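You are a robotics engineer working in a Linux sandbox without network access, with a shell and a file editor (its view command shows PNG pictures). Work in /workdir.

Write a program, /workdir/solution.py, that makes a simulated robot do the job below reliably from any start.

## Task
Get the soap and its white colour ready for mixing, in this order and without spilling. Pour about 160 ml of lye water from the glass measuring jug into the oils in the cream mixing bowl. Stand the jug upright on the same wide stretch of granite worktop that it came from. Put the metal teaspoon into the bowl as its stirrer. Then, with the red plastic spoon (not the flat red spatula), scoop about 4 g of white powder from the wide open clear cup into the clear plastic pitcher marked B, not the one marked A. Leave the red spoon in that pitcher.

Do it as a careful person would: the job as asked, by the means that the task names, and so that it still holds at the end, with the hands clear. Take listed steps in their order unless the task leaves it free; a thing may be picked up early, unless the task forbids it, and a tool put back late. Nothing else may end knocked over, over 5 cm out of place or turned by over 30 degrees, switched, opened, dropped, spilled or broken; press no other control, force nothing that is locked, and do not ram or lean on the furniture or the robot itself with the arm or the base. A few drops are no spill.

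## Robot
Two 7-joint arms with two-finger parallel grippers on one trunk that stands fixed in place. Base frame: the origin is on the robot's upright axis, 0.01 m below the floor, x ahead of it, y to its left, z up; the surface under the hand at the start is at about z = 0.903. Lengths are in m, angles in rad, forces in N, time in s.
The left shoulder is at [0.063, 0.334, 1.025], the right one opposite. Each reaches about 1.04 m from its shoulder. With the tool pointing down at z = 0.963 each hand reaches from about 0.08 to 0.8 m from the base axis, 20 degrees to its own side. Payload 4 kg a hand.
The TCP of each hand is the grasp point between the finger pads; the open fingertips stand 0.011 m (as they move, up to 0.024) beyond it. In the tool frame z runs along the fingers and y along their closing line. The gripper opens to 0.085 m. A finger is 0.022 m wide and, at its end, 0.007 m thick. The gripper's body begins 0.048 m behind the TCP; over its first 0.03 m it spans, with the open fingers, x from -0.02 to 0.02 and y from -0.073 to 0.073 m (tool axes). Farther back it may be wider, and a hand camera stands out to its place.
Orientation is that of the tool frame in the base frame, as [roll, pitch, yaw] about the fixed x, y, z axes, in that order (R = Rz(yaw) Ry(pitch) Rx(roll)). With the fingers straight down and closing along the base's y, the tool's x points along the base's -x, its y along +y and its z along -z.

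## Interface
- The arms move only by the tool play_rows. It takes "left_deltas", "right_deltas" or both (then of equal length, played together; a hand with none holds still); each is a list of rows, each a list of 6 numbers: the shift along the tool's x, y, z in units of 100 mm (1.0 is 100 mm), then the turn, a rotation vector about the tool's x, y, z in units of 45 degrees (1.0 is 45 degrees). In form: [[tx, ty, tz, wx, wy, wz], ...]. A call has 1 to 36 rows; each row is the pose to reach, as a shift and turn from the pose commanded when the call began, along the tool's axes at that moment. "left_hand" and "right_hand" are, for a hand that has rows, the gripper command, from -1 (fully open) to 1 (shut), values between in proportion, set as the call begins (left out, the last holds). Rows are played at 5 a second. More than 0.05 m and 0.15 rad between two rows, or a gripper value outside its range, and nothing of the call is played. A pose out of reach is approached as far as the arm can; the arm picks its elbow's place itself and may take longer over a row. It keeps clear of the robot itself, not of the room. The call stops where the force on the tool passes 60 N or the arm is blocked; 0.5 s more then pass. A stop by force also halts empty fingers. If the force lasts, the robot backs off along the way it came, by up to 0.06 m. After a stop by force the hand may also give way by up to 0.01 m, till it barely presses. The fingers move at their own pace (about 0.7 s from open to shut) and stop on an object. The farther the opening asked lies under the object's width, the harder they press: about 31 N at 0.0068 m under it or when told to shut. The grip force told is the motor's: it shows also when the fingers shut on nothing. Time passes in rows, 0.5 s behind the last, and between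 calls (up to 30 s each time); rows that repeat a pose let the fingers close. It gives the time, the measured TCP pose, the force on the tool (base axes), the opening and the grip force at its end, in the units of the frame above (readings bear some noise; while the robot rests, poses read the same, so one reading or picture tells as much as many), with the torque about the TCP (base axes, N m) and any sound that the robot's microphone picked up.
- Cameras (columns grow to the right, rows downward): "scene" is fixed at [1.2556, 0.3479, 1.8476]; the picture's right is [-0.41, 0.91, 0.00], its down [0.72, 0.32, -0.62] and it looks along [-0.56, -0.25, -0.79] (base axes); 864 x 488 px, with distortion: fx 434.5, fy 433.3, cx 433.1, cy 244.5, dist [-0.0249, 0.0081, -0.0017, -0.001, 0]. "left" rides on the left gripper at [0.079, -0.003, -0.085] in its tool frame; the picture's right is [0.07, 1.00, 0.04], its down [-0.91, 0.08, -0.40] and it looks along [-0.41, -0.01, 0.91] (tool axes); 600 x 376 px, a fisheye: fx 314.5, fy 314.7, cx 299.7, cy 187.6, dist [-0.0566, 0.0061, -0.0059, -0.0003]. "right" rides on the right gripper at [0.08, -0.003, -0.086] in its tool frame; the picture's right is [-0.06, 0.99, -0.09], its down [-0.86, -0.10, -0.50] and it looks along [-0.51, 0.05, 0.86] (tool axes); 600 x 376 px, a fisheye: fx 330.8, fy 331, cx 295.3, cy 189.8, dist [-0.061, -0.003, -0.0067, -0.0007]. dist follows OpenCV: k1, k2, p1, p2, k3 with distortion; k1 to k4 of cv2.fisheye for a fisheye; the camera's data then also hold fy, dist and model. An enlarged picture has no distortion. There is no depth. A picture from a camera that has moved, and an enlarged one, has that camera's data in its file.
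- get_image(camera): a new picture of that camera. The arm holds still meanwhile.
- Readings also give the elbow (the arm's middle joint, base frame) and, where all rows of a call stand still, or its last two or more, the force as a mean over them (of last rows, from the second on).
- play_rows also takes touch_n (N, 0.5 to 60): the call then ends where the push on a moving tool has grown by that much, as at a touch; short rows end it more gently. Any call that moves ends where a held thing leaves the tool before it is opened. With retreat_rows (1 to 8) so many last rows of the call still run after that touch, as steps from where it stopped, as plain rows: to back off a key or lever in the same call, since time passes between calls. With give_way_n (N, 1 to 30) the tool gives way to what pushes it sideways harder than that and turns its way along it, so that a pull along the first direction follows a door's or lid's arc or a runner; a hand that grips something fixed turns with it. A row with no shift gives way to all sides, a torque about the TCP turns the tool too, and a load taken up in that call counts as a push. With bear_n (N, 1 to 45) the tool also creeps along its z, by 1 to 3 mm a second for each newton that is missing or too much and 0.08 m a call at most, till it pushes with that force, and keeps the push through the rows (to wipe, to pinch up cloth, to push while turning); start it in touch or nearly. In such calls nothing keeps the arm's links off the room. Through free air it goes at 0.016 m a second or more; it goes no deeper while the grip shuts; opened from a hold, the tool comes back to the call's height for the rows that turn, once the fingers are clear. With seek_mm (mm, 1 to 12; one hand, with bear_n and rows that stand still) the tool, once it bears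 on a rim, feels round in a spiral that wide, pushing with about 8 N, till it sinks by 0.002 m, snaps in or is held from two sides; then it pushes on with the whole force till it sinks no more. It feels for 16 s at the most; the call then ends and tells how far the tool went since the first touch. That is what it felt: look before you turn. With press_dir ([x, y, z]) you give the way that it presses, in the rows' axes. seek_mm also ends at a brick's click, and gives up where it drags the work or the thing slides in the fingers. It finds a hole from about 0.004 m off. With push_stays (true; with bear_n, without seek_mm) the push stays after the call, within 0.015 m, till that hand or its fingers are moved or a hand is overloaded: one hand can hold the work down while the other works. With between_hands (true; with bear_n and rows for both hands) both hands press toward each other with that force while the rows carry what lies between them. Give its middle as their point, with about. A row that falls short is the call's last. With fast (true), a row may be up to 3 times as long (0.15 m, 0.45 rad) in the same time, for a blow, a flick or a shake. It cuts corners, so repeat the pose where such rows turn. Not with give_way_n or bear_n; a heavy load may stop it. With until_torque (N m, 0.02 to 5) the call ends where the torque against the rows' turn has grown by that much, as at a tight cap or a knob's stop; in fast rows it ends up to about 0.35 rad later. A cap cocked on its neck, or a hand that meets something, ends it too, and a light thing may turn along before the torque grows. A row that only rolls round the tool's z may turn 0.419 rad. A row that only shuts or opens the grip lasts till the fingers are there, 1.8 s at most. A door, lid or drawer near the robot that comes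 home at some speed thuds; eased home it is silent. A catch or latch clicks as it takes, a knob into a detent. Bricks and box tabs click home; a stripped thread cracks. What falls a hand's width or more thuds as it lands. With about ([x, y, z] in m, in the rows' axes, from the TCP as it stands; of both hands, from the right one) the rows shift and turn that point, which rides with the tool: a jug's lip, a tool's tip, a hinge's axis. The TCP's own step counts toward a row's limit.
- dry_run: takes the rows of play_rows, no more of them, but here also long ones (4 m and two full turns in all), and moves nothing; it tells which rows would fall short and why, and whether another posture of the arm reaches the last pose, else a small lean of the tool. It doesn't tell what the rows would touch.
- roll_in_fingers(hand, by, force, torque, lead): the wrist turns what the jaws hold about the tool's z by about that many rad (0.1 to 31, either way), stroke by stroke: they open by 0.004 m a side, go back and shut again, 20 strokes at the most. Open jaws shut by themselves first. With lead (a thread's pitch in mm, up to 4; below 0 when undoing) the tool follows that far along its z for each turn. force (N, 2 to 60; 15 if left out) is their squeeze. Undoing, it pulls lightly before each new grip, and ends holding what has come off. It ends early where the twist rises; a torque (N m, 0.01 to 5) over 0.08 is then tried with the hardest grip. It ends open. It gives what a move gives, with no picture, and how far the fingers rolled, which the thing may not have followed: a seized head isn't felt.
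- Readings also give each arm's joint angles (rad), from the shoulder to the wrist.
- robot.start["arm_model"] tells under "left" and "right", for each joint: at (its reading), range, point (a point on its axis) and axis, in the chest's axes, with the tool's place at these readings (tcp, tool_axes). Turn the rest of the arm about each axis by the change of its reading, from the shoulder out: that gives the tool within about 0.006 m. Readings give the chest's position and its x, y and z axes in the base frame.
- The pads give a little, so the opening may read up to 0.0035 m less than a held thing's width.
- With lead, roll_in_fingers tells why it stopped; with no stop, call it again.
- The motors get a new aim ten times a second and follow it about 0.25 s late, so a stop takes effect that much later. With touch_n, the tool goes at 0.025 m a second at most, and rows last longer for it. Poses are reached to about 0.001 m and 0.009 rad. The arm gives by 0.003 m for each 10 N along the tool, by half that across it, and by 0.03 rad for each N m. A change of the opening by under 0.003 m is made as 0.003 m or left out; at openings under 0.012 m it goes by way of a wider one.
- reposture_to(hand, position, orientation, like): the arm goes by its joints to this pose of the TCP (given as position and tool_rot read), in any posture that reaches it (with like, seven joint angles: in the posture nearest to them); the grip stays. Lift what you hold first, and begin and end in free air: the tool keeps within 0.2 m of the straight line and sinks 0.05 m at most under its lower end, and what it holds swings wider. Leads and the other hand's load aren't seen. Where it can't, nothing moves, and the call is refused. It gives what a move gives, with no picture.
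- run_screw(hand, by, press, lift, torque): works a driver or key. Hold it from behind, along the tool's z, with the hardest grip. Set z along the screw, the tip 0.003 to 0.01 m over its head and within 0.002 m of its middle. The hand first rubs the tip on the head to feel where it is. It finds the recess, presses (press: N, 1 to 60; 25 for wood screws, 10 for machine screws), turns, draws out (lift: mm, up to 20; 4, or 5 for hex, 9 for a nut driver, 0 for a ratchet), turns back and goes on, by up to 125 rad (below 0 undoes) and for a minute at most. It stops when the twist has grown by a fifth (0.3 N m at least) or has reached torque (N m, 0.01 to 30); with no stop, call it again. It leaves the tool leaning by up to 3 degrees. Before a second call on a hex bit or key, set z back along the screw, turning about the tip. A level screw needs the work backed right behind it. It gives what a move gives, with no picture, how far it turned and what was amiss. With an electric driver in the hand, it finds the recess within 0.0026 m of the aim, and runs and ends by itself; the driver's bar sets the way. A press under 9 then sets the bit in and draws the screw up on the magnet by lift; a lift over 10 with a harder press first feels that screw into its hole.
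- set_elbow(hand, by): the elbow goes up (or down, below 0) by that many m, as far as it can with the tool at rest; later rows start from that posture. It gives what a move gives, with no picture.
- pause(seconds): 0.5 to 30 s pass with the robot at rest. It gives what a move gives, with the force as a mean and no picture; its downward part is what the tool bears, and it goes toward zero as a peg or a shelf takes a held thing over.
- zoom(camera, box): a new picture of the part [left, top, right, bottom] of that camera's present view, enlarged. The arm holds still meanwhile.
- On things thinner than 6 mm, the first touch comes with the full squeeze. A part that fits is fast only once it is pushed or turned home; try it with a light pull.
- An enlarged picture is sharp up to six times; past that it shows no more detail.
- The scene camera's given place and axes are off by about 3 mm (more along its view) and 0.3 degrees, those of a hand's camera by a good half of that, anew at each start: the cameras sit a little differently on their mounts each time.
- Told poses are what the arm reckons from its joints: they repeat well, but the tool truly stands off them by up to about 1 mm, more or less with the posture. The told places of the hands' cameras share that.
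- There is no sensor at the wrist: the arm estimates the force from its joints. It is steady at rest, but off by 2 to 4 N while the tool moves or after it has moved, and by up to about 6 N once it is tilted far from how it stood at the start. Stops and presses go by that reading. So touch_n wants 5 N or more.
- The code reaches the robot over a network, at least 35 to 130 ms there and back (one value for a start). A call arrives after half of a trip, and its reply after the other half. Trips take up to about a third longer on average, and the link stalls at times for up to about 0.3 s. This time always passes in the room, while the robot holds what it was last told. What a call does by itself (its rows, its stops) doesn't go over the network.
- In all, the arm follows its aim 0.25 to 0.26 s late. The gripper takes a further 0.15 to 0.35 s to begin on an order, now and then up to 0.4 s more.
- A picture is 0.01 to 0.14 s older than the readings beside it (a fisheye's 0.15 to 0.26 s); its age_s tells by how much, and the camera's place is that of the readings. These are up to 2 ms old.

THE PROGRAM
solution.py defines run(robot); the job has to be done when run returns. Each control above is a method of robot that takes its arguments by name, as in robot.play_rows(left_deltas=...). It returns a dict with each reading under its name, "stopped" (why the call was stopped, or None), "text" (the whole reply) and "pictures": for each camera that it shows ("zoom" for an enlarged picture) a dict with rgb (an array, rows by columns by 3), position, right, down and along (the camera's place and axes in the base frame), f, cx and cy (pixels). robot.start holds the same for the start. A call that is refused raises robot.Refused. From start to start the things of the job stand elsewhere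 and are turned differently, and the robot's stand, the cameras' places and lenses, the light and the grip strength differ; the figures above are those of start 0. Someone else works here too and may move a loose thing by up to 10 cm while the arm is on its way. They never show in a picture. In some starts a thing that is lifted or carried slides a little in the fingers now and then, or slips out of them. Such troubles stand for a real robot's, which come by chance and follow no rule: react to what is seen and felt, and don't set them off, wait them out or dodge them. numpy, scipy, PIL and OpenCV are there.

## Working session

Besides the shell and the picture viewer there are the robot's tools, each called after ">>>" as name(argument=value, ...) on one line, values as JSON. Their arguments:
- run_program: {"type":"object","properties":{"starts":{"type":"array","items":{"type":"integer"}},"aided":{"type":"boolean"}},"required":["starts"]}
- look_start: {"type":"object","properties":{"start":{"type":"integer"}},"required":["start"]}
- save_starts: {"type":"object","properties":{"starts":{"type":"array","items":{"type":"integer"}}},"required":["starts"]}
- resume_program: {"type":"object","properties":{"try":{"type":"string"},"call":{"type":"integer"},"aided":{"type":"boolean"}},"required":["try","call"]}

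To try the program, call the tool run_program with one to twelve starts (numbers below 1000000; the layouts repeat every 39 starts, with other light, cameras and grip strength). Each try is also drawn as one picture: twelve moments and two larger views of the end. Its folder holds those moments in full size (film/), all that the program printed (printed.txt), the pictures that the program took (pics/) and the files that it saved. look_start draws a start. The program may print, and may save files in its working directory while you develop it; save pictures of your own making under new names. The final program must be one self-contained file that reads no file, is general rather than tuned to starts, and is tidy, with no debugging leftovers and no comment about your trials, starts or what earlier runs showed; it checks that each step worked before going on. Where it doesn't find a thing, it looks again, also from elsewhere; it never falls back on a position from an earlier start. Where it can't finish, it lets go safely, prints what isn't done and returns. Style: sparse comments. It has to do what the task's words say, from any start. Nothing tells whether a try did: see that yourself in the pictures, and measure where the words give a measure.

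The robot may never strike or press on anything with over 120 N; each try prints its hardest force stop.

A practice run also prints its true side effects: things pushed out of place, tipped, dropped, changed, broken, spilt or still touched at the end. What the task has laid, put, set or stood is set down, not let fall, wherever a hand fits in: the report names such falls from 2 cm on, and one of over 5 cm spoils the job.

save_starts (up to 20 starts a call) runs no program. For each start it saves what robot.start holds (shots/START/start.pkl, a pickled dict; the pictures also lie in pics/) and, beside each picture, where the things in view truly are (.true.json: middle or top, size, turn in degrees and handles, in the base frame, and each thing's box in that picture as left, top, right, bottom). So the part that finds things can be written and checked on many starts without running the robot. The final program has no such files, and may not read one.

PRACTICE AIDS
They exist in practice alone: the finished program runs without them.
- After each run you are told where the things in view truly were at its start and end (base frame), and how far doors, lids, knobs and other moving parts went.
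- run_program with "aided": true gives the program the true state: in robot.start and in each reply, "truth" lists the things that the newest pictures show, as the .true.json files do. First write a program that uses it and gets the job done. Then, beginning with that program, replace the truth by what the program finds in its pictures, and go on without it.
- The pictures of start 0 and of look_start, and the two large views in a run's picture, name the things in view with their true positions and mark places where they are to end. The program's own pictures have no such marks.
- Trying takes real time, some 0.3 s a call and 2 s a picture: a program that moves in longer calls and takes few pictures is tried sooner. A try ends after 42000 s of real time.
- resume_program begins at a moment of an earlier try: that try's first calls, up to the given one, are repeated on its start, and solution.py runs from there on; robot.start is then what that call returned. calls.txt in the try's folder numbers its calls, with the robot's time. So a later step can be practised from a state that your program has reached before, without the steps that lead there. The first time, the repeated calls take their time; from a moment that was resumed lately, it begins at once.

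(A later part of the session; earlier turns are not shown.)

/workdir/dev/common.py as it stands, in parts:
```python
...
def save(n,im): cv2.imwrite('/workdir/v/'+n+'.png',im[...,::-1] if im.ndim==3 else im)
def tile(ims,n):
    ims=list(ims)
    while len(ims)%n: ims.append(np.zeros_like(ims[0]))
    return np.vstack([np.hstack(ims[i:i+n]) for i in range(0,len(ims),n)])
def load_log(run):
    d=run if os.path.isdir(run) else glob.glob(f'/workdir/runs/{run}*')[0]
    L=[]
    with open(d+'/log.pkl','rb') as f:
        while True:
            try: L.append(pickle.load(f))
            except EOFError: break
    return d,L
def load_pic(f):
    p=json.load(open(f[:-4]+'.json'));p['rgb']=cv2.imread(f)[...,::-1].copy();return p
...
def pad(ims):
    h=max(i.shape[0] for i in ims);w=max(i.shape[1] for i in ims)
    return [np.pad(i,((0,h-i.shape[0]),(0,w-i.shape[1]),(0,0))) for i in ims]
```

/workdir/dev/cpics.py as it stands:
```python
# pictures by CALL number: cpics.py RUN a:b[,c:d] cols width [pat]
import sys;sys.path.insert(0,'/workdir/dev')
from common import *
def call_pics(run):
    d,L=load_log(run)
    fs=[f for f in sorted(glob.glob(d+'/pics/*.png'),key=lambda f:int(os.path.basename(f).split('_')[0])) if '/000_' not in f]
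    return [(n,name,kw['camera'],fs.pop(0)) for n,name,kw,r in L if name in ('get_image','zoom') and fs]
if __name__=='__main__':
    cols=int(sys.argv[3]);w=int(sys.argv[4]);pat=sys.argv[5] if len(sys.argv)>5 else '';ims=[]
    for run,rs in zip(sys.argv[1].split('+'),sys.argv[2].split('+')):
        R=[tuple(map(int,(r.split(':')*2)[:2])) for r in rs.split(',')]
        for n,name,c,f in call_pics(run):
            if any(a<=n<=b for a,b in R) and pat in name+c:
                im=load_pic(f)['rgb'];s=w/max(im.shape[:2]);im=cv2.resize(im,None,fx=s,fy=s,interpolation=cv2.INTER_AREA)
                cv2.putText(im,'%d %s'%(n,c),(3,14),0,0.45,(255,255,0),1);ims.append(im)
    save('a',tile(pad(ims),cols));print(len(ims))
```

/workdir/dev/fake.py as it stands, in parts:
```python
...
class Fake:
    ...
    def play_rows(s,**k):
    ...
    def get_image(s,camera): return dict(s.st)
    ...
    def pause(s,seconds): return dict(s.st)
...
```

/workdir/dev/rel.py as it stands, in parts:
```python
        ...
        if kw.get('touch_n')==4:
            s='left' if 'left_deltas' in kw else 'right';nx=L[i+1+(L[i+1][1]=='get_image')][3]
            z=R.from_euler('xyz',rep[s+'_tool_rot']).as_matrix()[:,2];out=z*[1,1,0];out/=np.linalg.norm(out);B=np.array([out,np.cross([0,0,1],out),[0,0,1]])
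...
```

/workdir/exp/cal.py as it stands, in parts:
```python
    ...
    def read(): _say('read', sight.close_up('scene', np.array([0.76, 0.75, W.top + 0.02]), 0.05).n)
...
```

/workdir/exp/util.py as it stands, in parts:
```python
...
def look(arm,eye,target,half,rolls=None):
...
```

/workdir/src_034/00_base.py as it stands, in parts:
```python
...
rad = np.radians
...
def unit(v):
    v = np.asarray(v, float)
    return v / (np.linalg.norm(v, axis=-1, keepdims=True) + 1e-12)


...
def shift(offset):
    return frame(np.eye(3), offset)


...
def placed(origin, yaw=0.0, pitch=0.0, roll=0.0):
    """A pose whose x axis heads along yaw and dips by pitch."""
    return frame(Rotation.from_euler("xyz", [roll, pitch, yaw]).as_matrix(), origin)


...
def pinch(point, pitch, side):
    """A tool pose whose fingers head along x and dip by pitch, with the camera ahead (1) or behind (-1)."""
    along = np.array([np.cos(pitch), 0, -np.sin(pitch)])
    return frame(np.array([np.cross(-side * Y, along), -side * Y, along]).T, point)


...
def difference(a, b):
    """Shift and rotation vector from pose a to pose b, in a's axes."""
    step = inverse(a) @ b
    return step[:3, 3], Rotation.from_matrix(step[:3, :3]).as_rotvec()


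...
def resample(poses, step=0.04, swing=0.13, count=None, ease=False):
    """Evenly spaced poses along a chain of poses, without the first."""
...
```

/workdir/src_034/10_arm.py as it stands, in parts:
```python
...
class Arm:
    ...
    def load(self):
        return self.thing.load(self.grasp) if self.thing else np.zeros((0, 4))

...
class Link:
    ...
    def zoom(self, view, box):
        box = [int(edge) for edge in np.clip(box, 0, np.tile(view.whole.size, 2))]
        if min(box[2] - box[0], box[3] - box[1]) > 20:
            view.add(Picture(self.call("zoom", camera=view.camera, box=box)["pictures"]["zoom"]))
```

View /workdir/v/a.png

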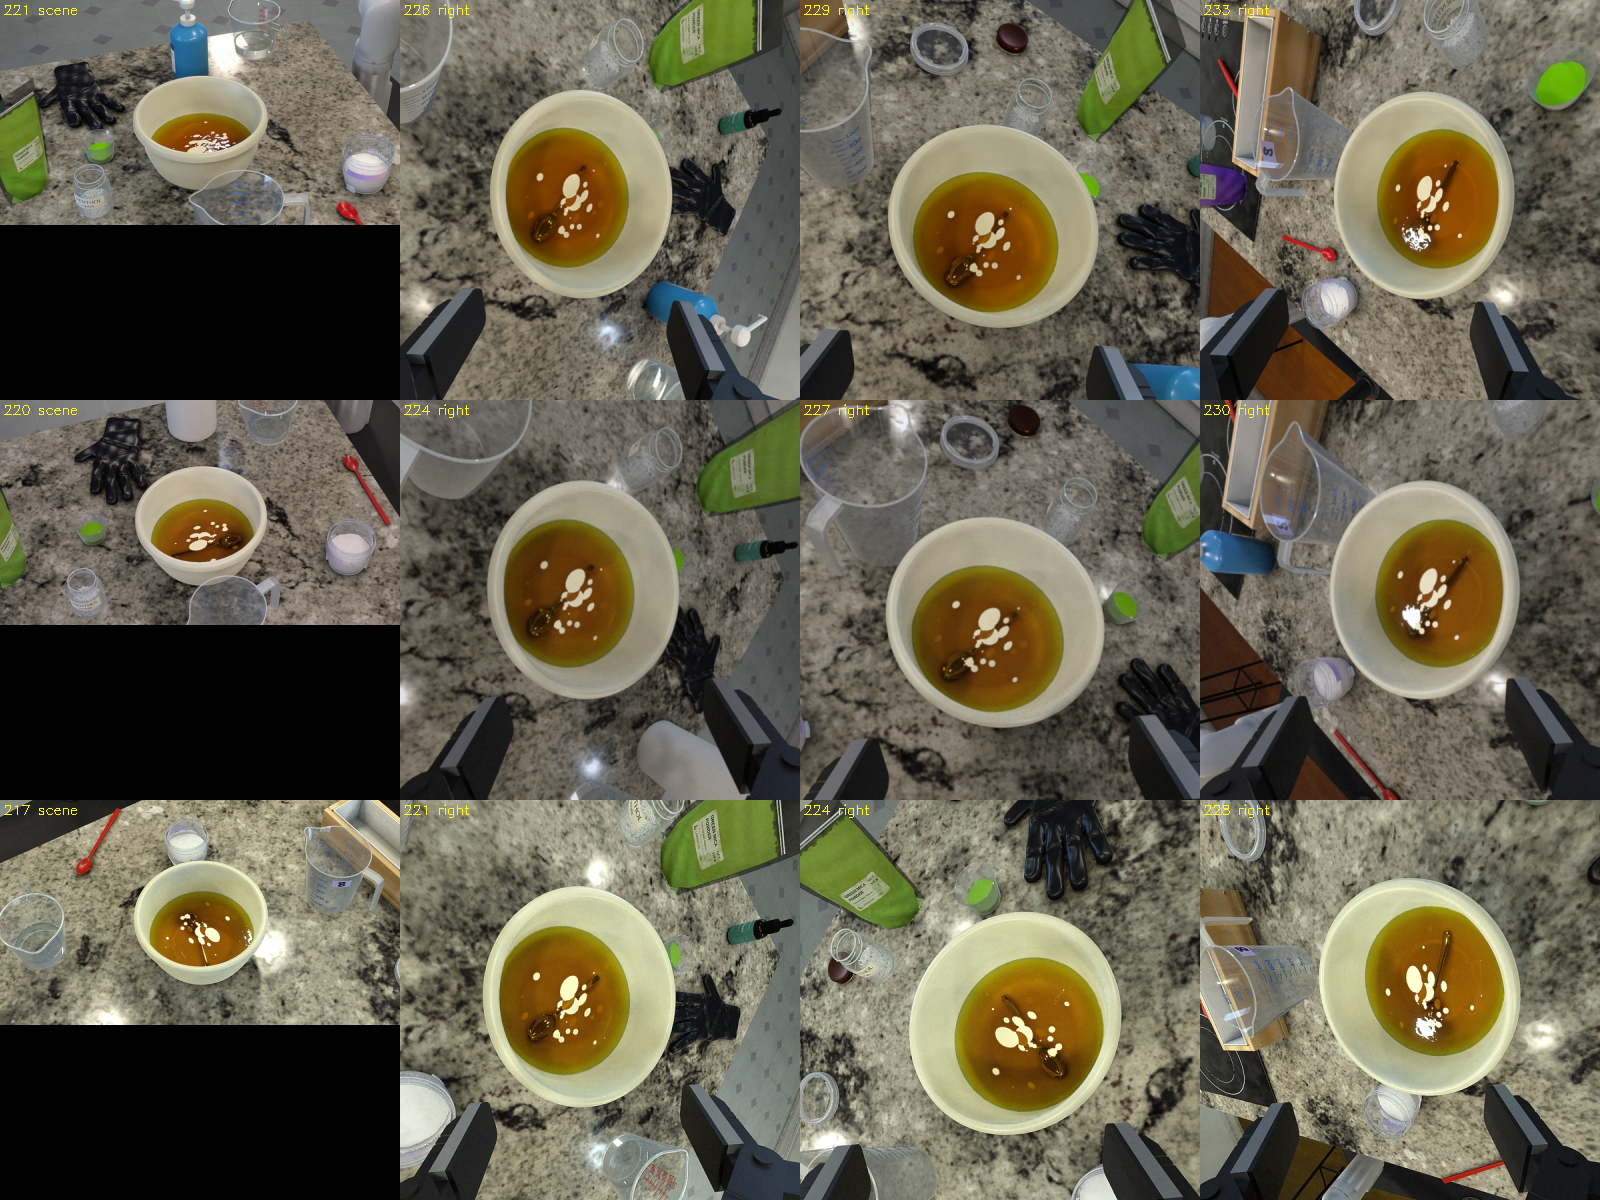

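```bash
cd /workdir && export OPENBLAS_NUM_THREADS=1 && grep -rl "let fall" runs/*/printed.txt runs/*/calls.txt | head; cat > dev/tsp.py <<'E'
# pictures before and after the teaspoon's release: tsp.py which RUNS
import sys;sys.path.insert(0,'/workdir/dev')
from common import *
from cpics import call_pics
which=int(sys.argv[1]);ims=[]
for run in sys.argv[2:]:
    run=run.split('/')[-1];d,L=load_log(run)
    n0,kw=[(n,kw) for n,name,kw,r in L if kw.get('touch_n')==4][0]
    side='left' if 'left_deltas' in kw else 'right'
    P=[p for p in call_pics(run) if p[1]=='zoom']
    p=[p for p in P if p[0]>n0][which] if which>=0 else [p for p in P if p[0]<n0 and p[2]==side][which]
    im=load_pic(p[3])['rgb'];s=400/max(im.shape[:2]);im=cv2.resize(im,None,fx=s,fy=s,interpolation=cv2.INTER_AREA)
    cv2.putText(im,'%s %d'%(run,p[0]),(3,14),0,0.45,(255,255,0),1);ims.append(im)
save('a',tile(pad(ims),4))
E
python3 dev/tsp.py 2 runs/034_*; python3 - <<'E'
import pickle,glob,numpy as np
for d in sorted(glob.glob('/workdir/runs/034_*')):
    f=open(d+'/log.pkl','rb');L=[]
    while 1:
        try:L.append(pickle.load(f))
        except EOFError:break
    i=[i for i,x in enumerate(L) if x[2].get('touch_n')==4][0]
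    s='left' if 'left_deltas' in L[i][2] else 'right'
    a,b=L[i-1][3],L[i][3]
    print(d[-5:],s,'stop',bool(b['stopped']),'went %.1f'%(1000*np.linalg.norm(np.subtract(b[s+'_position'],a[s+'_position']))),'open',a[s+'_opening'],b[s+'_opening'],np.round(np.degrees(b[s+'_tool_rot'])),[ {k:v for k,v in L[j][3].items() if 'sound' in k or 'hear' in k} for j in (i,i+1,i+2,i+3)])
E
```

```text
39001 left stop True went 16.8 open 0.0067 0.0067 [180. -55. -30.] [{}, {}, {}, {}]
40445 right stop True went 19.3 open 0.0066 0.0066 [180. -55. 105.] [{}, {}, {}, {}]
41889 left stop True went 16.7 open 0.0067 0.0067 [-180.  -47.  -30.] [{}, {}, {}, {}]
43333 right stop True went 18.3 open 0.0067 0.0067 [-180.  -47.   15.] [{}, {}, {}, {}]
44778 right stop True went 17.7 open 0.0068 0.0068 [-180.  -47.    0.] [{}, {}, {}, {}]
46222 left stop True went 17.7 open 0.0067 0.0067 [-180.  -47.   -0.] [{}, {}, {}, {}]
47666 left stop False went 20.0 open 0.0069 0.0069 [180. -55. -30.] [{}, {}, {}, {}]
49111 left stop True went 19.4 open 0.0069 0.0069 [180. -55. -30.] [{}, {}, {}, {}]
50555 left stop True went 18.7 open 0.0068 0.0068 [180. -47. -45.] [{}, {}, {}, {}]
51999 right stop True went 16.6 open 0.0068 0.0068 [180. -47. -15.] [{}, {}, {}, {}]
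53444 right stop True went 14.3 open 0.0064 0.0064 [-180.  -47.  -45.] [{}, {}, {}, {}]
54892 left stop True went 17.8 open 0.0073 0.0073 [180. -55.  15.] [{}, {}, {}, {}]
```

View /workdir/v/a.png

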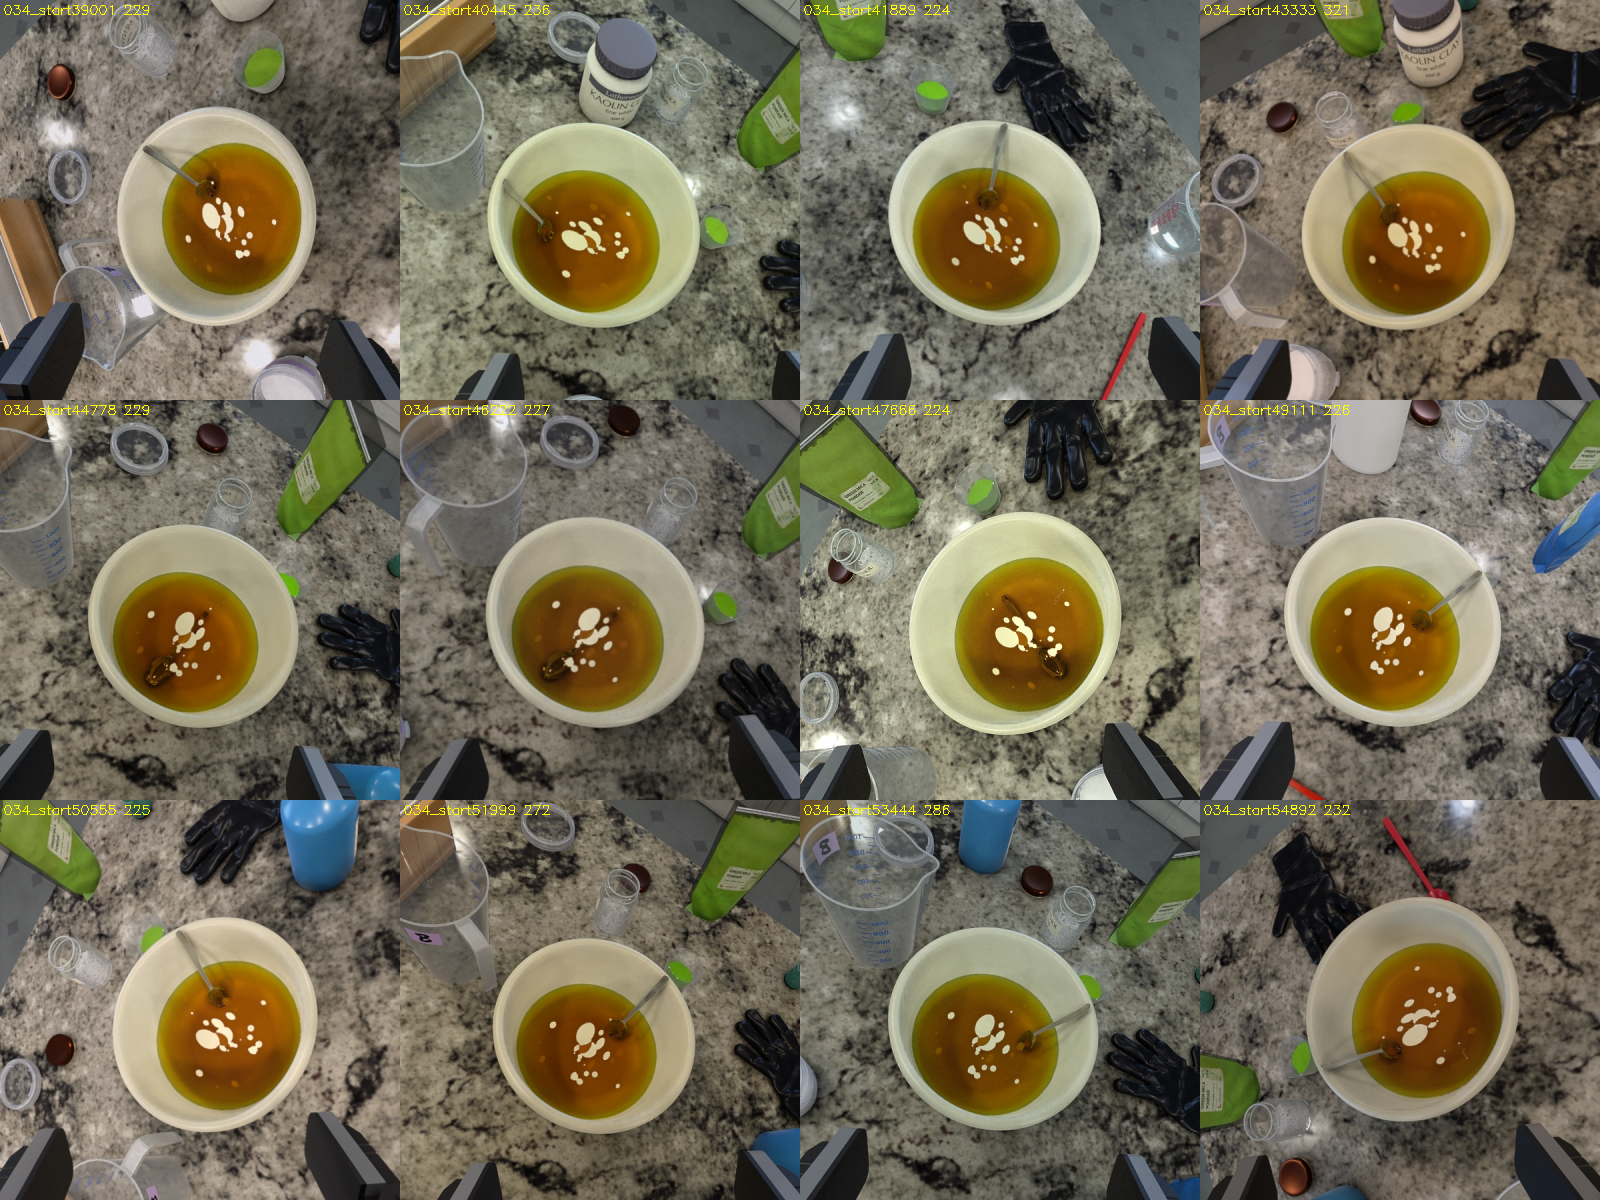

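```bash
cd /workdir && export OPENBLAS_NUM_THREADS=1 && python3 - <<'E'
import pickle,glob,numpy as np,os,json,sys
runs=[]
for d in sorted(glob.glob('/workdir/runs/0[23]*')):
    if not os.path.exists(d+'/log.pkl') or d.split('/')[-1][:3]<'023': continue
    f=open(d+'/log.pkl','rb');L=[]
    while 1:
        try:L.append(pickle.load(f))
        except Exception:break
    I=[i for i,x in enumerate(L) if x[2].get('touch_n')==4]
    if not I: continue
    i=I[0]
    s='left' if 'left_deltas' in L[i][2] else 'right'
    a,b=L[i-1][3],L[i][3]
    st=int(d.split('start')[-1].split('_')[0]);lay=st%39
    t=json.load(open(glob.glob(f'/workdir/shots/{lay}/pics/*scene*.true.json')[0]))
    if not runs: print(str(t)[:600])
    runs.append(d)
    print(d.split('/')[-1],lay,s,len(I),np.round(np.degrees(b[s+'_tool_rot'])))
open('/tmp/runs.txt','w').write(' '.join(runs))
E
```

```text
{'time_s': 0.0, 'things': [{'name': 'glass measuring jug', 'centre': [0.32, -0.237, 0.951], 'size': [0.169, 0.118, 0.105], 'yaw': -10.0, 'tilt': 0, 'foot_top_z': [0.899, 1.004], 'handles': [[0.246, -0.224, 0.961]], 'box': [251, 166, 300, 228]}, {'name': 'mixing bowl', 'centre': [0.614, -0.006, 0.96], 'size': [0.236, 0.236, 0.121], 'yaw': 173.0, 'tilt': 0, 'foot_top_z': [0.899, 1.02], 'box': [336, 202, 441, 295]}, {'name': 'teaspoon', 'centre': [0.371, 0.277, 0.906], 'size': [0.137, 0.028, 0.014], 'yaw': -98.0, 'tilt': 0, 'foot_top_z': [0.899, 0.913], 'handles': [[0.373, 0.296, 0.906]], 'box': 
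023_start46 7 left 1 [-180.  -40.   -0.]
025_start1017 3 left 1 [180. -37. -30.]
025_start2032 4 left 2 [180. -37. -30.]
029_start10007 23 right 2 [-180.   33. -120.]
030_start11718 18 left 2 [180. -46. -20.]
030_start15600 0 right 2 [180. -46. 100.]
030_start19538 38 right 2 [-180.  -46.  120.]
030_start23409 9 right 2 [180. -46.  60.]
030_start3905 5 right 1 [180. -46.  60.]
030_start7816 16 left 2 [-180.  -46.    0.]
031_start10007 23 right 5 [-180.  -43.   80.]
031_start1017 3 left 3 [-180.  -59.  -40.]
031_start11718 18 left 8 [180. -51. -40.]
031_start15600 0 right 1 [-180.  -59.  100.]
031_start19538 38 left 4 [180. -51.  20.]
031_start23409 9 left 7 [180. -59. -40.]
031_start39 0 right 4 [-180.  -59.  100.]
031_start3905 5 left 1 [180. -59. -40.]
031_start41 2 left 7 [-180.  -59.    0.]
031_start46 7 left 6 [179. -59.   0.]
031_start7816 16 left 4 [180. -59.   0.]
032_start15600 0 right 8 [-180.  -53.  100.]
032_start19538 38 left 8 [-180.  -45.   20.]
032_start39 0 right 8 [180. -53. 100.]
032_start3905 5 left 2 [180. -53. -20.]
032_start78 0 right 1 [180. -53. 100.]
032_start83 5 left 4 [-180.  -53.  -20.]
032_start87 9 left 8 [-180.  -53.  -40.]
032_start96 18 left 8 [-180.  -45.  -20.]
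033_start19538 38 left 1 [-180.  -49.   20.]
033_start3905 5 left 1 [180. -49. -20.]
033_start83 5 left 1 [180. -49. -20.]
034_start39001 1 left 2 [180. -55. -30.]
034_start40445 2 right 2 [180. -55. 105.]
034_start41889 3 left 2 [-180.  -47.  -30.]
034_start43333 4 right 2 [-180.  -47.   15.]
034_start44778 6 right 2 [-180.  -47.    0.]
034_start46222 7 left 2 [-180.  -47.   -0.]
034_start47666 8 left 2 [180. -55. -30.]
034_start49111 10 left 2 [180. -55. -30.]
034_start50555 11 left 2 [180. -47. -45.]
034_start51999 12 right 2 [180. -47. -15.]
034_start53444 14 right 2 [-180.  -47.  -45.]
034_start54892 19 left 2 [180. -55.  15.]
```

```bash
cd /workdir && export OPENBLAS_NUM_THREADS=1; python3 - <<'E'
import json,glob
for lay in range(39):
    t=json.load(open(glob.glob(f'/workdir/shots/{lay}/pics/*scene*.true.json')[0]))
    print(lay,[x['yaw'] for x in t['things'] if x['name']=='mixing bowl'],end='; ')
E
echo; cat exp/t5.py; cat exp/t4.py; cat exp/quick.py; cat runs/032_start19538/out.txt | tail -20
```

```text
0 [175.0]; 1 [132.0]; 2 [-94.0]; 3 [-170.0]; 4 [180.0]; 5 [179.0]; 6 [175.0]; 7 [173.0]; 8 [173.0]; 9 [-174.0]; 10 [-178.0]; 11 [177.0]; 12 [-177.0]; 13 [-178.0]; 14 [-180.0]; 15 [174.0]; 16 [173.0]; 17 [-177.0]; 18 [-176.0]; 19 [-175.0]; 20 [177.0]; 21 [176.0]; 22 [178.0]; 23 [-174.0]; 24 [178.0]; 25 [175.0]; 26 [-176.0]; 27 [175.0]; 28 [-101.0]; 29 [5.0]; 30 [176.0]; 31 [100.0]; 32 [-174.0]; 33 [-95.0]; 34 [92.0]; 35 [-173.0]; 36 [3.0]; 37 [174.0]; 38 [180.0]; 

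def run(robot):
    sight = quick(robot); st = Stirrer(sight); W = sight.world
    spoon, bowl = W.things[TEASPOON], W.things[BOWL]
    st.pick(choose(W, "take the teaspoon", lambda: st.fetches(spoon)), spoon)
    arm = st.holder
    plan = choose(W, "put", lambda: st.puts(arm, arm.thing, arm.grasp))
    def release(opening, back):
        sight.link.view(arm.side); arm.grip(opening); sight.link.view(arm.side); Arm.release(arm, opening, back)
    arm.release = release
    st.lean_in(plan, BOWL)
    sight.link.call('pause', seconds=20)
    sight.link.view(arm.side)
LIMIT = 1500

def lean_tool(bowl, spoon, grasp, yaw, pitch):
    rim = min(0.1365 * np.cos(pitch) + 0.0095 * np.sin(pitch), 0.112 / np.tan(pitch) + 0.0095 / np.sin(pitch))
    tip = placed(bowl.foot + (rim - 0.104) * bowl.scale * heading(yaw) + 0.014 * Z, yaw, pitch)
    return tip @ shift(np.array([-0.068, 0, -0.0095]) * spoon.scale) @ grasp
def puts(self, arm, spoon, grasp):
    bowl, plans = self.things[BOWL], []
    for yaw in rad(np.arange(0, 360, 20)):
        tool = lean_tool(bowl, spoon, grasp, yaw, rad(70))
        route = [shift(z * Z + 0.025 * heading(yaw)) @ tool for z in (0.15, 0.025)] + [tool, lean_tool(bowl, spoon, grasp, yaw, rad(63))]
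        plans.append(Plan(arm=arm, load=spoon.load(grasp)[:0], route=route, yaw=yaw))
    return ranked(plans, steps=12, opening=0.018, trust=4)
Stirrer.puts = puts
def run(robot):
    sight = quick(robot); st = Stirrer(sight); W = sight.world
    spoon, bowl = W.things[TEASPOON], W.things[BOWL]
    st.pick(choose(W, "take the teaspoon", lambda: st.fetches(spoon)), spoon)
    arm = st.holder
    plan = choose(W, "put", lambda: st.puts(arm, arm.thing, arm.grasp))
    begin(plan)
    arm.move(plan.route[1:2], step=0.02)
    rng = np.random.default_rng(int(W.top * 1e6)); res = []
    for deg in (67, 67, 67, 70, 70, 70, 64, 64):
        e = rng.normal(0, 1, 3) * (0.0015, 0.0015, 0)
        tool = shift(e) @ lean_tool(bowl, spoon, arm.grasp, plan.yaw, rad(deg))
        arm.move([tool], step=0.012, swing=0.06, ease=True)
        arm.follow([shift(-0.014 * Z) @ tool], step=0.001, touch_n=4)
        z = (arm.pose - tool)[2, 3]
        arm.grip(0.018)
        sight.link.call('pause', seconds=3)
        if len(res) == 0: sight.link.view(arm.side)
        arm.grip(0)
        res.append('%d(%.1f,%.1f,%.1f)' % (deg, 1000 * e @ heading(plan.yaw), z * 1000, arm.opening * 1000))
        print(*res)
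        if arm.opening < 0.0015: break
        arm.grasp = arm.grasp @ inverse(tool) @ shift(e @ heading(plan.yaw) * 0.5 * heading(plan.yaw)) @ tool
        arm.move([shift(0.012 * Z + 0.008 * heading(plan.yaw)) @ arm.pose])
    print(len(res), arm.opening)
LIMIT = 1500

# dev: true places instead of vision (aided runs)
import json as _json, os as _os
_NAMES=((BOWL,'mixing bowl',0),(JUG,'glass measuring jug',0.0254),(PITCHER,'plastic pitcher',0.0108),(CUP,'clear powder cup',0),(TEASPOON,'teaspoon',0),(SPOON,'plastic spoon',0))
def quick(robot):
    sight = Sight(Link(robot)); W = sight.world
    T = {t['name']: t for t in robot.start['truth'] if not (t['name']=='plastic pitcher' and t['centre'][1]>0.42)}
    W.top = T['mixing bowl']['foot_top_z'][0]; s = T['mixing bowl']['size'][0]/0.235
    tp = lambda n, dx=0: placed([*T[n]['centre'][:2], W.top], rad(T[n]['yaw'])) @ shift([dx*s,0,0])
    sight.rest()
    for c in ('scene', 'left', 'right'):
        if any(n not in T for _, n, _ in _NAMES):
            T.update({t['name']: t for t in sight.link.call('get_image', camera=c)['truth'] if not (t['name']=='plastic pitcher' and t['centre'][1]>0.42)})
    W.things.update({sh: Thing(sh, tp(n, dx), s, 1) for sh, n, dx in _NAMES if n in T})
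    H = np.zeros(ROOM.shape, np.float32); H[ROOM.xy[..., 0] > 0.78] = 0.2
    if 'wooden soap mould' in T:
        p = apply(inverse(tp('wooden soap mould')), ROOM.at(W.top)); H[(abs(p[...,0])<0.145)&(abs(p[...,1])<0.06)] = 0.13
    W.furnish(H)
    sight.locate = lambda shape: (W.things[shape], [])
    sight.confirm = lambda shape, views=None: W.things[shape]
    return sight
   [stopped] 11 play_rows stopped in row 13 (left hand): the force on the tool changed by as much as was asked; the commanded pose now lies on the row's line, as far along as t
  #13 t37 take left opening 0.0068 z 0.0275 (0.0s)
  #14 t39 choose put: merit 0.95 share 1.0 left (0.0s)
   [stopped] 20 play_rows stopped in row 11 (left hand): the force on the tool changed by as much as was asked; the commanded pose now lies on the row's line, as far along as t
67(-3.2,-8.8,6.8)
   [stopped] 27 play_rows stopped in row 11 (left hand): the force on the tool changed by as much as was asked; the commanded pose now lies on the row's line, as far along as t
67(-3.2,-8.8,6.8) 67(-0.9,-8.6,6.8)
   [stopped] 33 play_rows stopped in row 12 (left hand): the force on the tool changed by as much as was asked; the commanded pose now lies on the row's line, as far along as t
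67(-3.2,-8.8,6.8) 67(-0.9,-8.6,6.8) 67(2.2,-8.7,6.8)
   [stopped] 39 play_rows stopped in row 12 (left hand): the force on the tool changed by as much as was asked; the commanded pose now lies on the row's line, as far along as t
67(-3.2,-8.8,6.8) 67(-0.9,-8.6,6.8) 67(2.2,-8.7,6.8) 70(0.8,-8.9,7.2)
   [stopped] 45 play_rows stopped in row 11 (left hand): the force on the tool changed by as much as was asked; the commanded pose now lies on the row's line, as far along as t
67(-3.2,-8.8,6.8) 67(-0.9,-8.6,6.8) 67(2.2,-8.7,6.8) 70(0.8,-8.9,7.2) 70(-1.3,-8.9,7.2)
   [stopped] 51 play_rows stopped in row 9 (left hand): the force on the tool changed by as much as was asked; the commanded pose now lies on the row's line, as far along as th
67(-3.2,-8.8,6.8) 67(-0.9,-8.6,6.8) 67(2.2,-8.7,6.8) 70(0.8,-8.9,7.2) 70(-1.3,-8.9,7.2) 70(-2.1,-6.4,7.2)
   [stopped] 57 play_rows stopped in row 9 (left hand): the force on the tool changed by as much as was asked; the commanded pose now lies on the row's line, as far along as th
67(-3.2,-8.8,6.8) 67(-0.9,-8.6,6.8) 67(2.2,-8.7,6.8) 70(0.8,-8.9,7.2) 70(-1.3,-8.9,7.2) 70(-2.1,-6.4,7.2) 64(-0.1,-5.6,7.2)
   [stopped] 63 play_rows stopped in row 9 (left hand): the force on the tool changed by as much as was asked; the commanded pose now lies on the row's line, as far along as th
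67(-3.2,-8.8,6.8) 67(-0.9,-8.6,6.8) 67(2.2,-8.7,6.8) 70(0.8,-8.9,7.2) 70(-1.3,-8.9,7.2) 70(-2.1,-6.4,7.2) 64(-0.1,-5.6,7.2) 64(-0.7,-5.4,7.2)
8 0.0072
```

```bash
cd /workdir && export OPENBLAS_NUM_THREADS=1 && cat > dev/mkres.py <<'E'
# builds a solution.py that resumes before the teaspoon's descent: mkres.py RUN key=value...
import sys,pickle,numpy as np
sys.path.insert(0,'/workdir/dev')
from common import load_log
import lib
d,L=load_log(sys.argv[1]);opt=dict(a.split('=') for a in sys.argv[2:])
i=[i for i,x in enumerate(L) if x[2].get('touch_n')==4][0]
s='left' if 'left_deltas' in L[i][2] else 'right'
def pose(r): ro,p,y=r[s+'_tool_rot'];return lib.placed(r[s+'_position'],y,p,ro)
last=[x for x in L[:i-1] if s+'_position' in x[3]][-1]
print('resume at call',L[i-2][0],[x[1] for x in L[i-3:i+4]])
over=pose(L[i-1][3]);deep=over@lib.shift(np.array(L[i][2][s+'_deltas'][-1][:3])/10)
src=open('/workdir/src/00_base.py').read()+f'''
S={s!r};HERE=np.array({pose(last[3]).tolist()});OVER=np.array({over.tolist()});DEEP=np.array({deep.tolist()});OPT={opt!r}
'''+open('/workdir/exp/'+opt.get('exp','r1')+'.py').read()
open('/workdir/solution.py','w').write(src)
E
cat > exp/r1.py <<'E'
def run(robot):
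    st={'pose':HERE}
    def follow(poses,step=0.03,swing=0.11,ease=False,**o):
        path=resample([st['pose']]+list(poses),step,swing,ease=ease)
        for part in np.array_split(np.arange(len(path)),-(-len(path)//36)):
            rows=[np.r_[d*10,w/rad(45)].tolist() for d,w in (difference(st['pose'],path[i]) for i in part)]
            r=robot.play_rows(**{S+'_deltas':rows},**o);note(r)
            if r['stopped']: return
    def note(r):
        ro,p,y=r[S+'_tool_rot'];st['pose']=placed(r[S+'_position'],y,p,ro)
        print(r['time'],r[S+'_position'],r[S+'_ft_force'],r[S+'_opening'],[l for l in r['text'].split('\n') if 'ound' in l or 'hear' in l])
    def grip(o,n=6): note(robot.play_rows(**{S+'_deltas':[[0.0]*6]*n,S+'_hand':1-2*o/0.085}))
    inward=unit((DEEP-OVER)[:3,3]*(1,1,0));e=shift(float(OPT.get('gap',0))/1000*inward)
    follow([shift(0.025*Z+0.025*inward)@OVER,e@OVER],0.012,0.06,True)
    follow([e@DEEP],0.001,touch_n=4)
    robot.get_image(camera=S)
    grip(float(OPT.get('open',0.018)))
    for t in (0.5,1,2,4,8):
        robot.get_image(camera=S);note(robot.pause(seconds=t))
    robot.get_image(camera=S)
    follow([st['pose']@shift(-0.08*Z)],0.012)
    robot.get_image(camera=S);robot.pause(seconds=10);robot.get_image(camera=S)
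E
python3 dev/mkres.py 034_start44778 && tail -30 solution.py | head -5 | cut -c1-200
```

```text
resume at call 212 ['get_image', 'zoom', 'play_rows', 'play_rows', 'play_rows', 'play_rows', 'reposture_to']
    pace = np.convolve(np.ones(count or int(np.ceil(marks[-1]))), np.ones(4 if ease else 1))
    at = np.cumsum(pace) / pace.sum() * marks[-1]
    path = np.tile(np.eye(4), (len(at), 1, 1))
    path[:, :3, :3] = Slerp(marks, turns)(at).as_matrix()
    path[:, :3, 3] = np.transpose([np.interp(at, marks, poses[:, k, 3]) for k in range(3)])
```

>>> resume_program(try="034_start44778", call=212, aided=true)

```text
start 44778: the program ran to its end; ended at 357 s after 19 calls; force stops 0; side effects: none; picture: runs/035_start44778/film.png
truly, at the start (base frame, m): glass measuring jug middle [0.3, -0.434, 0.958], turned -73.0 degrees; mixing bowl middle [0.563, -0.13, 0.966], turned 175.0 degrees; teaspoon middle [0.247, -0.082, 0.912], turned 150.0 degrees; plastic spoon middle [0.365, 0.165, 0.908], turned -81.0 degrees; clear powder cup middle [0.305, 0.028, 0.944], turned -9.0 degrees; plastic pitcher middle [0.576, 0.116, 0.975], turned -22.0 degrees; washing-up liquid pump middle [0.484, -0.434, 1.077], slid to -0.0 (shut 0.0, open 0.013); washing-up liquid bottle middle [0.478, -0.425, 0.976], turned 34.0 degrees; tub lid middle [0.481, 0.44, 1.019], turned -77.0 degrees; kaolin clay tub middle [0.481, 0.44, 0.966], turned -77.0 degrees; wooden soap mould middle [0.647, 0.281, 0.95], turned 176.0 degrees
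truly, at the end (base frame, m): glass measuring jug middle [0.301, -0.435, 0.958], turned -72.0 degrees; mixing bowl middle [0.563, -0.13, 0.966], turned 175.0 degrees; teaspoon middle [0.558, -0.124, 0.917], turned 169.0 degrees; plastic spoon middle [0.365, 0.165, 0.908], turned -81.0 degrees; clear powder cup middle [0.305, 0.028, 0.944], turned -9.0 degrees; plastic pitcher middle [0.576, 0.116, 0.975], turned -22.0 degrees; small mica pot middle [0.733, -0.23, 0.926], turned 134.0 degrees; menthol jar middle [0.777, -0.094, 0.947], turned 149.0 degrees; washing-up liquid pump middle [0.484, -0.434, 1.077], slid to -0.0 (shut 0.0, open 0.013); washing-up liquid bottle middle [0.478, -0.425, 0.976], turned 34.0 degrees; green mica pouch middle [0.876, -0.19, 1.007], turned -144.0 degrees; tub lid middle [0.481, 0.44, 1.019], turned -77.0 degrees; black glove middle [0.73, -0.432, 0.915], turned -93.0 degrees; clear cup lid middle [0.837, 0.083, 0.911], turned 117.0 degrees; kaolin clay tub middle [0.481, 0.44, 0.966], turned -77.0 degrees; gold jar lid middle [0.938, -0.006, 0.911], turned 143.0 degrees
truly, parts that move: washing-up liquid pump slides from 0 (shut) to 13 (open) mm: -0 at the start, -0 to -0 on the way, -0 at the end
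318.9 [0.63, -0.1303, 1.0112] [-1.0, 2.6, -1.1] 0.0068 []
323.6 [0.6253, -0.1299, 0.9947] [1.7, 1.0, 0.5] 0.0068 []
325.9 [0.6253, -0.13, 0.9947] [1.7, 0.9, 0.1] 0.018 []
327.0 [0.6253, -0.13, 0.9947] [1.6, 0.8, 0.0] 0.018 []
328.6 [0.6253, -0.13, 0.9947] [1.5, 0.9, 0.1] 0.018 []
331.3 [0.6253, -0.13, 0.9947] [1.6, 0.8, 0.0] 0.018 []
335.9 [0.6253, -0.13, 0.9947] [1.7, 0.9, 0.0] 0.018 []
344.6 [0.6253, -0.13, 0.9947] [1.6, 0.9, 0.4] 0.018 []
346.6 [0.5667, -0.1303, 1.0498] [0.3, 0.5, -0.5] 0.018 []
```

```bash
cd /workdir && export OPENBLAS_NUM_THREADS=1 && ls runs/035_start44778/pics | head -30; cat dev/pics.py; python3 dev/pics.py 035_start44778 0:400 3 530 right
```

```text
243_zoom.json
243_zoom.png
247_right.json
247_right.png
249_right.json
249_right.png
251_right.json
251_right.png
253_right.json
253_right.png
255_right.json
255_right.png
257_right.json
257_right.png
260_right.json
260_right.png
262_right.json
262_right.png
264_right.json
264_right.png
import sys;sys.path.insert(0,'/workdir/dev')
from common import *
run=glob.glob(f'/workdir/runs/{sys.argv[1]}*')[0];a,b=map(int,sys.argv[2].split(':'));cols=int(sys.argv[3]);w=int(sys.argv[4]);pat=sys.argv[5] if len(sys.argv)>5 else ''
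fs=[f for f in sorted(glob.glob(run+'/pics/*.png')) if a<=int(os.path.basename(f).split('_')[0])<=b and pat in f]
ims=[]
for f in fs:
    im=load_pic(f)['rgb'];s=w/max(im.shape[:2]);im=cv2.resize(im,None,fx=s,fy=s,interpolation=cv2.INTER_AREA)
    cv2.putText(im,os.path.basename(f)[:-4],(3,14),0,0.45,(255,255,0),1);ims.append(im)
save('a',tile(pad(ims),cols));print(len(fs))
9
```

View /workdir/v/a.png

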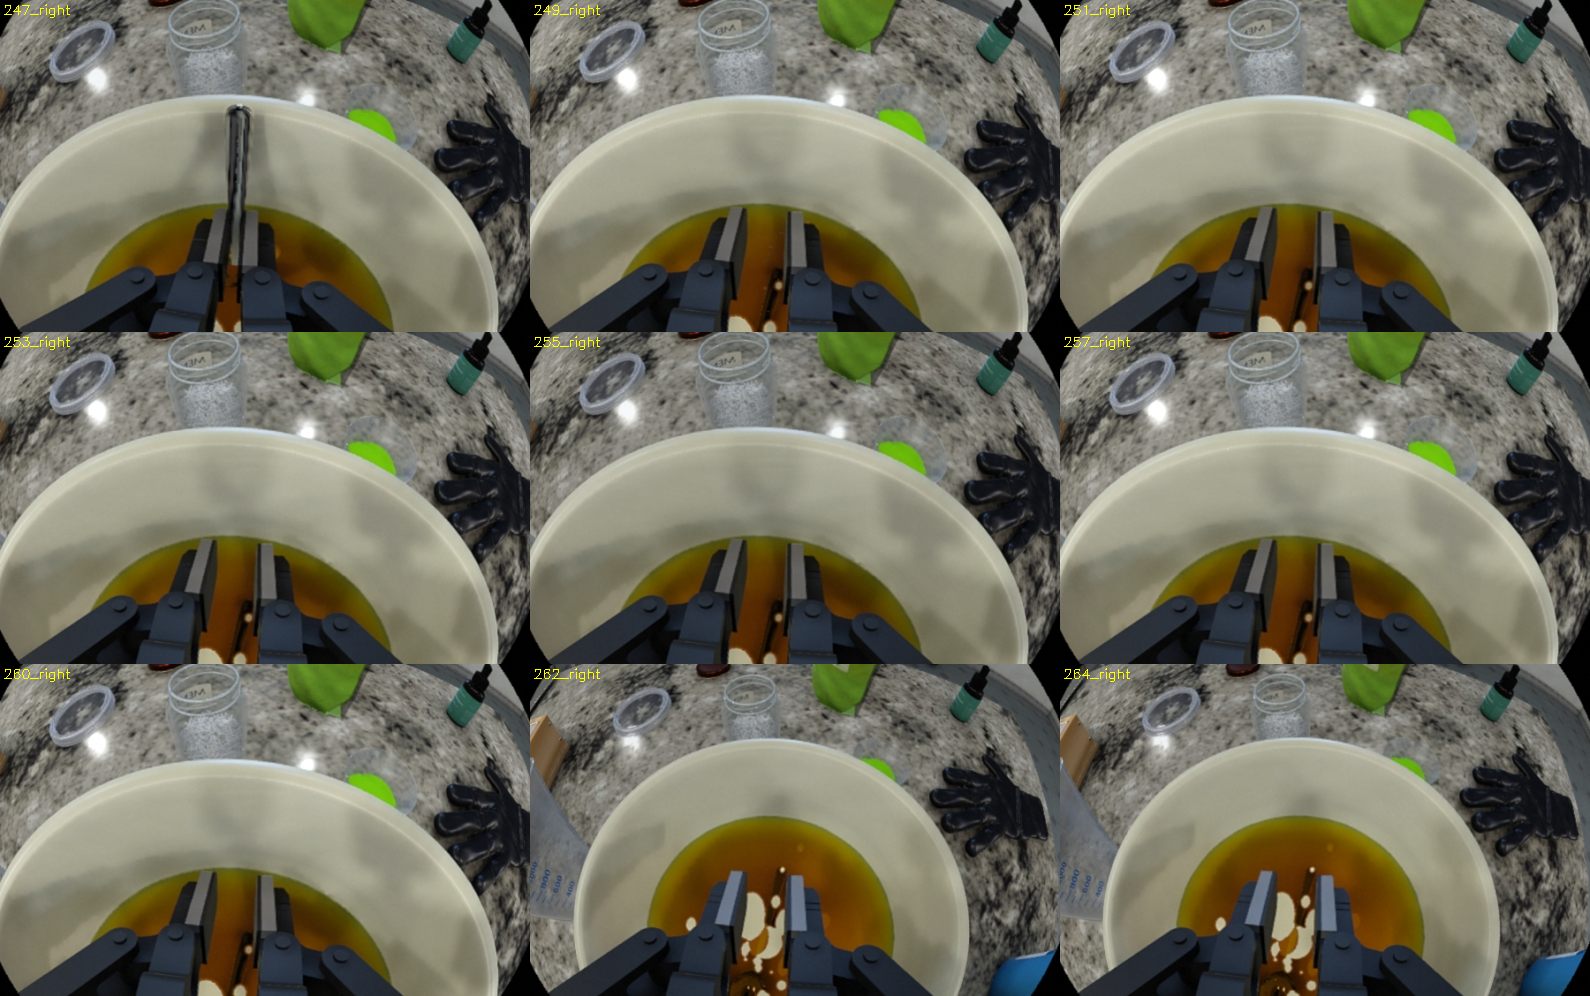

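```bash
cd /workdir && export OPENBLAS_NUM_THREADS=1 && python3 - <<'E'
s=open('exp/r1.py').read()
s=s[:s.index("    robot.get_image(camera=S)\n    grip(")]+'''    def look():
        r=robot.get_image(camera=S);print('   ',[(t['centre'],t['tilt'],t['foot_top_z']) for t in r['truth'] if t['name']=='teaspoon'])
    look()
    for o in OPT.get('open','18').split(','):
        grip(float(o)/1000);look()
    follow([st['pose']@shift(-0.08*Z)],0.012)
    look()
'''
open('exp/r1.py','w').write(s)
E
python3 dev/mkres.py 034_start44778 open=7.5,18
```

```text
resume at call 212 ['get_image', 'zoom', 'play_rows', 'play_rows', 'play_rows', 'play_rows', 'reposture_to']
```

>>> resume_program(try="034_start44778", call=212, aided=true)

```text
start 44778: the program ran to its end; ended at 330 s after 9 calls; force stops 0; side effects: none; picture: runs/036_start44778/film.png
truly, at the start (base frame, m): glass measuring jug middle [0.3, -0.434, 0.958], turned -73.0 degrees; mixing bowl middle [0.563, -0.13, 0.966], turned 175.0 degrees; teaspoon middle [0.247, -0.082, 0.912], turned 150.0 degrees; plastic spoon middle [0.365, 0.165, 0.908], turned -81.0 degrees; clear powder cup middle [0.305, 0.028, 0.944], turned -9.0 degrees; plastic pitcher middle [0.576, 0.116, 0.975], turned -22.0 degrees; washing-up liquid pump middle [0.484, -0.434, 1.077], slid to -0.0 (shut 0.0, open 0.013); washing-up liquid bottle middle [0.478, -0.425, 0.976], turned 34.0 degrees; tub lid middle [0.481, 0.44, 1.019], turned -77.0 degrees; kaolin clay tub middle [0.481, 0.44, 0.966], turned -77.0 degrees; wooden soap mould middle [0.647, 0.281, 0.95], turned 176.0 degrees
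truly, at the end (base frame, m): glass measuring jug middle [0.301, -0.435, 0.958], turned -72.0 degrees; mixing bowl middle [0.563, -0.13, 0.966], turned 175.0 degrees; teaspoon middle [0.56, -0.124, 0.918], turned 169.0 degrees; plastic spoon middle [0.365, 0.165, 0.908], turned -81.0 degrees; clear powder cup middle [0.305, 0.028, 0.944], turned -9.0 degrees; plastic pitcher middle [0.576, 0.116, 0.975], turned -22.0 degrees; small mica pot middle [0.733, -0.23, 0.926], turned 134.0 degrees; menthol jar middle [0.777, -0.094, 0.947], turned 149.0 degrees; washing-up liquid pump middle [0.484, -0.434, 1.077], slid to -0.0 (shut 0.0, open 0.013); washing-up liquid bottle middle [0.478, -0.425, 0.976], turned 34.0 degrees; green mica pouch middle [0.876, -0.19, 1.007], turned -144.0 degrees; tub lid middle [0.481, 0.44, 1.019], turned -77.0 degrees; black glove middle [0.73, -0.432, 0.915], turned -93.0 degrees; clear cup lid middle [0.837, 0.083, 0.911], turned 117.0 degrees; kaolin clay tub middle [0.481, 0.44, 0.966], turned -77.0 degrees; gold jar lid middle [0.938, -0.006, 0.911], turned 143.0 degrees
truly, parts that move: washing-up liquid pump slides from 0 (shut) to 13 (open) mm: -0 at the start, -0 to -0 on the way, -0 at the end
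318.9 [0.6297, -0.1297, 1.0109] [-0.5, 2.9, -0.4] 0.0068 []
323.4 [0.6251, -0.13, 0.9947] [1.9, 0.7, 1.7] 0.0068 []
    [([0.639, -0.13, 0.974], 70, [0.905, 1.042])]
325.2 [0.6251, -0.1301, 0.9947] [1.8, 0.7, 1.4] 0.0079 []
    [([0.622, -0.13, 0.964], 54, [0.904, 1.025])]
327.4 [0.6251, -0.1301, 0.9947] [1.7, 0.9, 1.4] 0.018 []
    [([0.56, -0.124, 0.918], 11, [0.908, 0.928])]
329.5 [0.5662, -0.1311, 1.0494] [0.5, 0.8, -0.2] 0.018 []
    [([0.56, -0.124, 0.918], 11, [0.908, 0.928])]
```

```bash
cd /workdir && export OPENBLAS_NUM_THREADS=1
python3 - <<'E'
s=open('exp/r1.py').read()
s=s[:s.index("    inward=")]+'''    def look():
        r=robot.get_image(camera=S);print('   ',[(t['centre'],t['tilt'],t['foot_top_z']) for t in r['truth'] if t['name']=='teaspoon'])
    inward=unit((DEEP-OVER)[:3,3]*(1,1,0));yaw=np.arctan2(inward[1],inward[0]);foot=np.array(eval(OPT['bowl']))
    grasp=pinch((-0.008,0,0.0051),rad(68),1)@shift(-0.024*Z)
    if (placed(foot,yaw,rad(69))@grasp)[:3,1]@OVER[:3,1]<0: grasp=pinch((-0.008,0,0.0051),rad(68),-1)@shift(-0.024*Z)
    def at(ahead,z,pitch): return placed(foot+ahead*inward+z*Z,yaw,rad(pitch))@shift([-0.068,0,-0.0095])@grasp
    a,p=float(OPT['ahead']),float(OPT['pitch'])
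    follow([at(a,0.14,p),at(a,0.02,p)],0.012,0.06,True)
    follow([at(a,0.0,p)],0.001,touch_n=4)
    look();robot.zoom(camera='scene',box=[330,170,490,260])
    grip(0.018);look()
    follow([st['pose']@shift(-0.08*Z)],0.012)
'''
open('exp/r2.py','w').write(s)
E
python3 dev/mkres.py 034_start44778 exp=r2 bowl=0.563,-0.13,0.9055 ahead=0.05 pitch=47
```

```text
resume at call 212 ['get_image', 'zoom', 'play_rows', 'play_rows', 'play_rows', 'play_rows', 'reposture_to']
```

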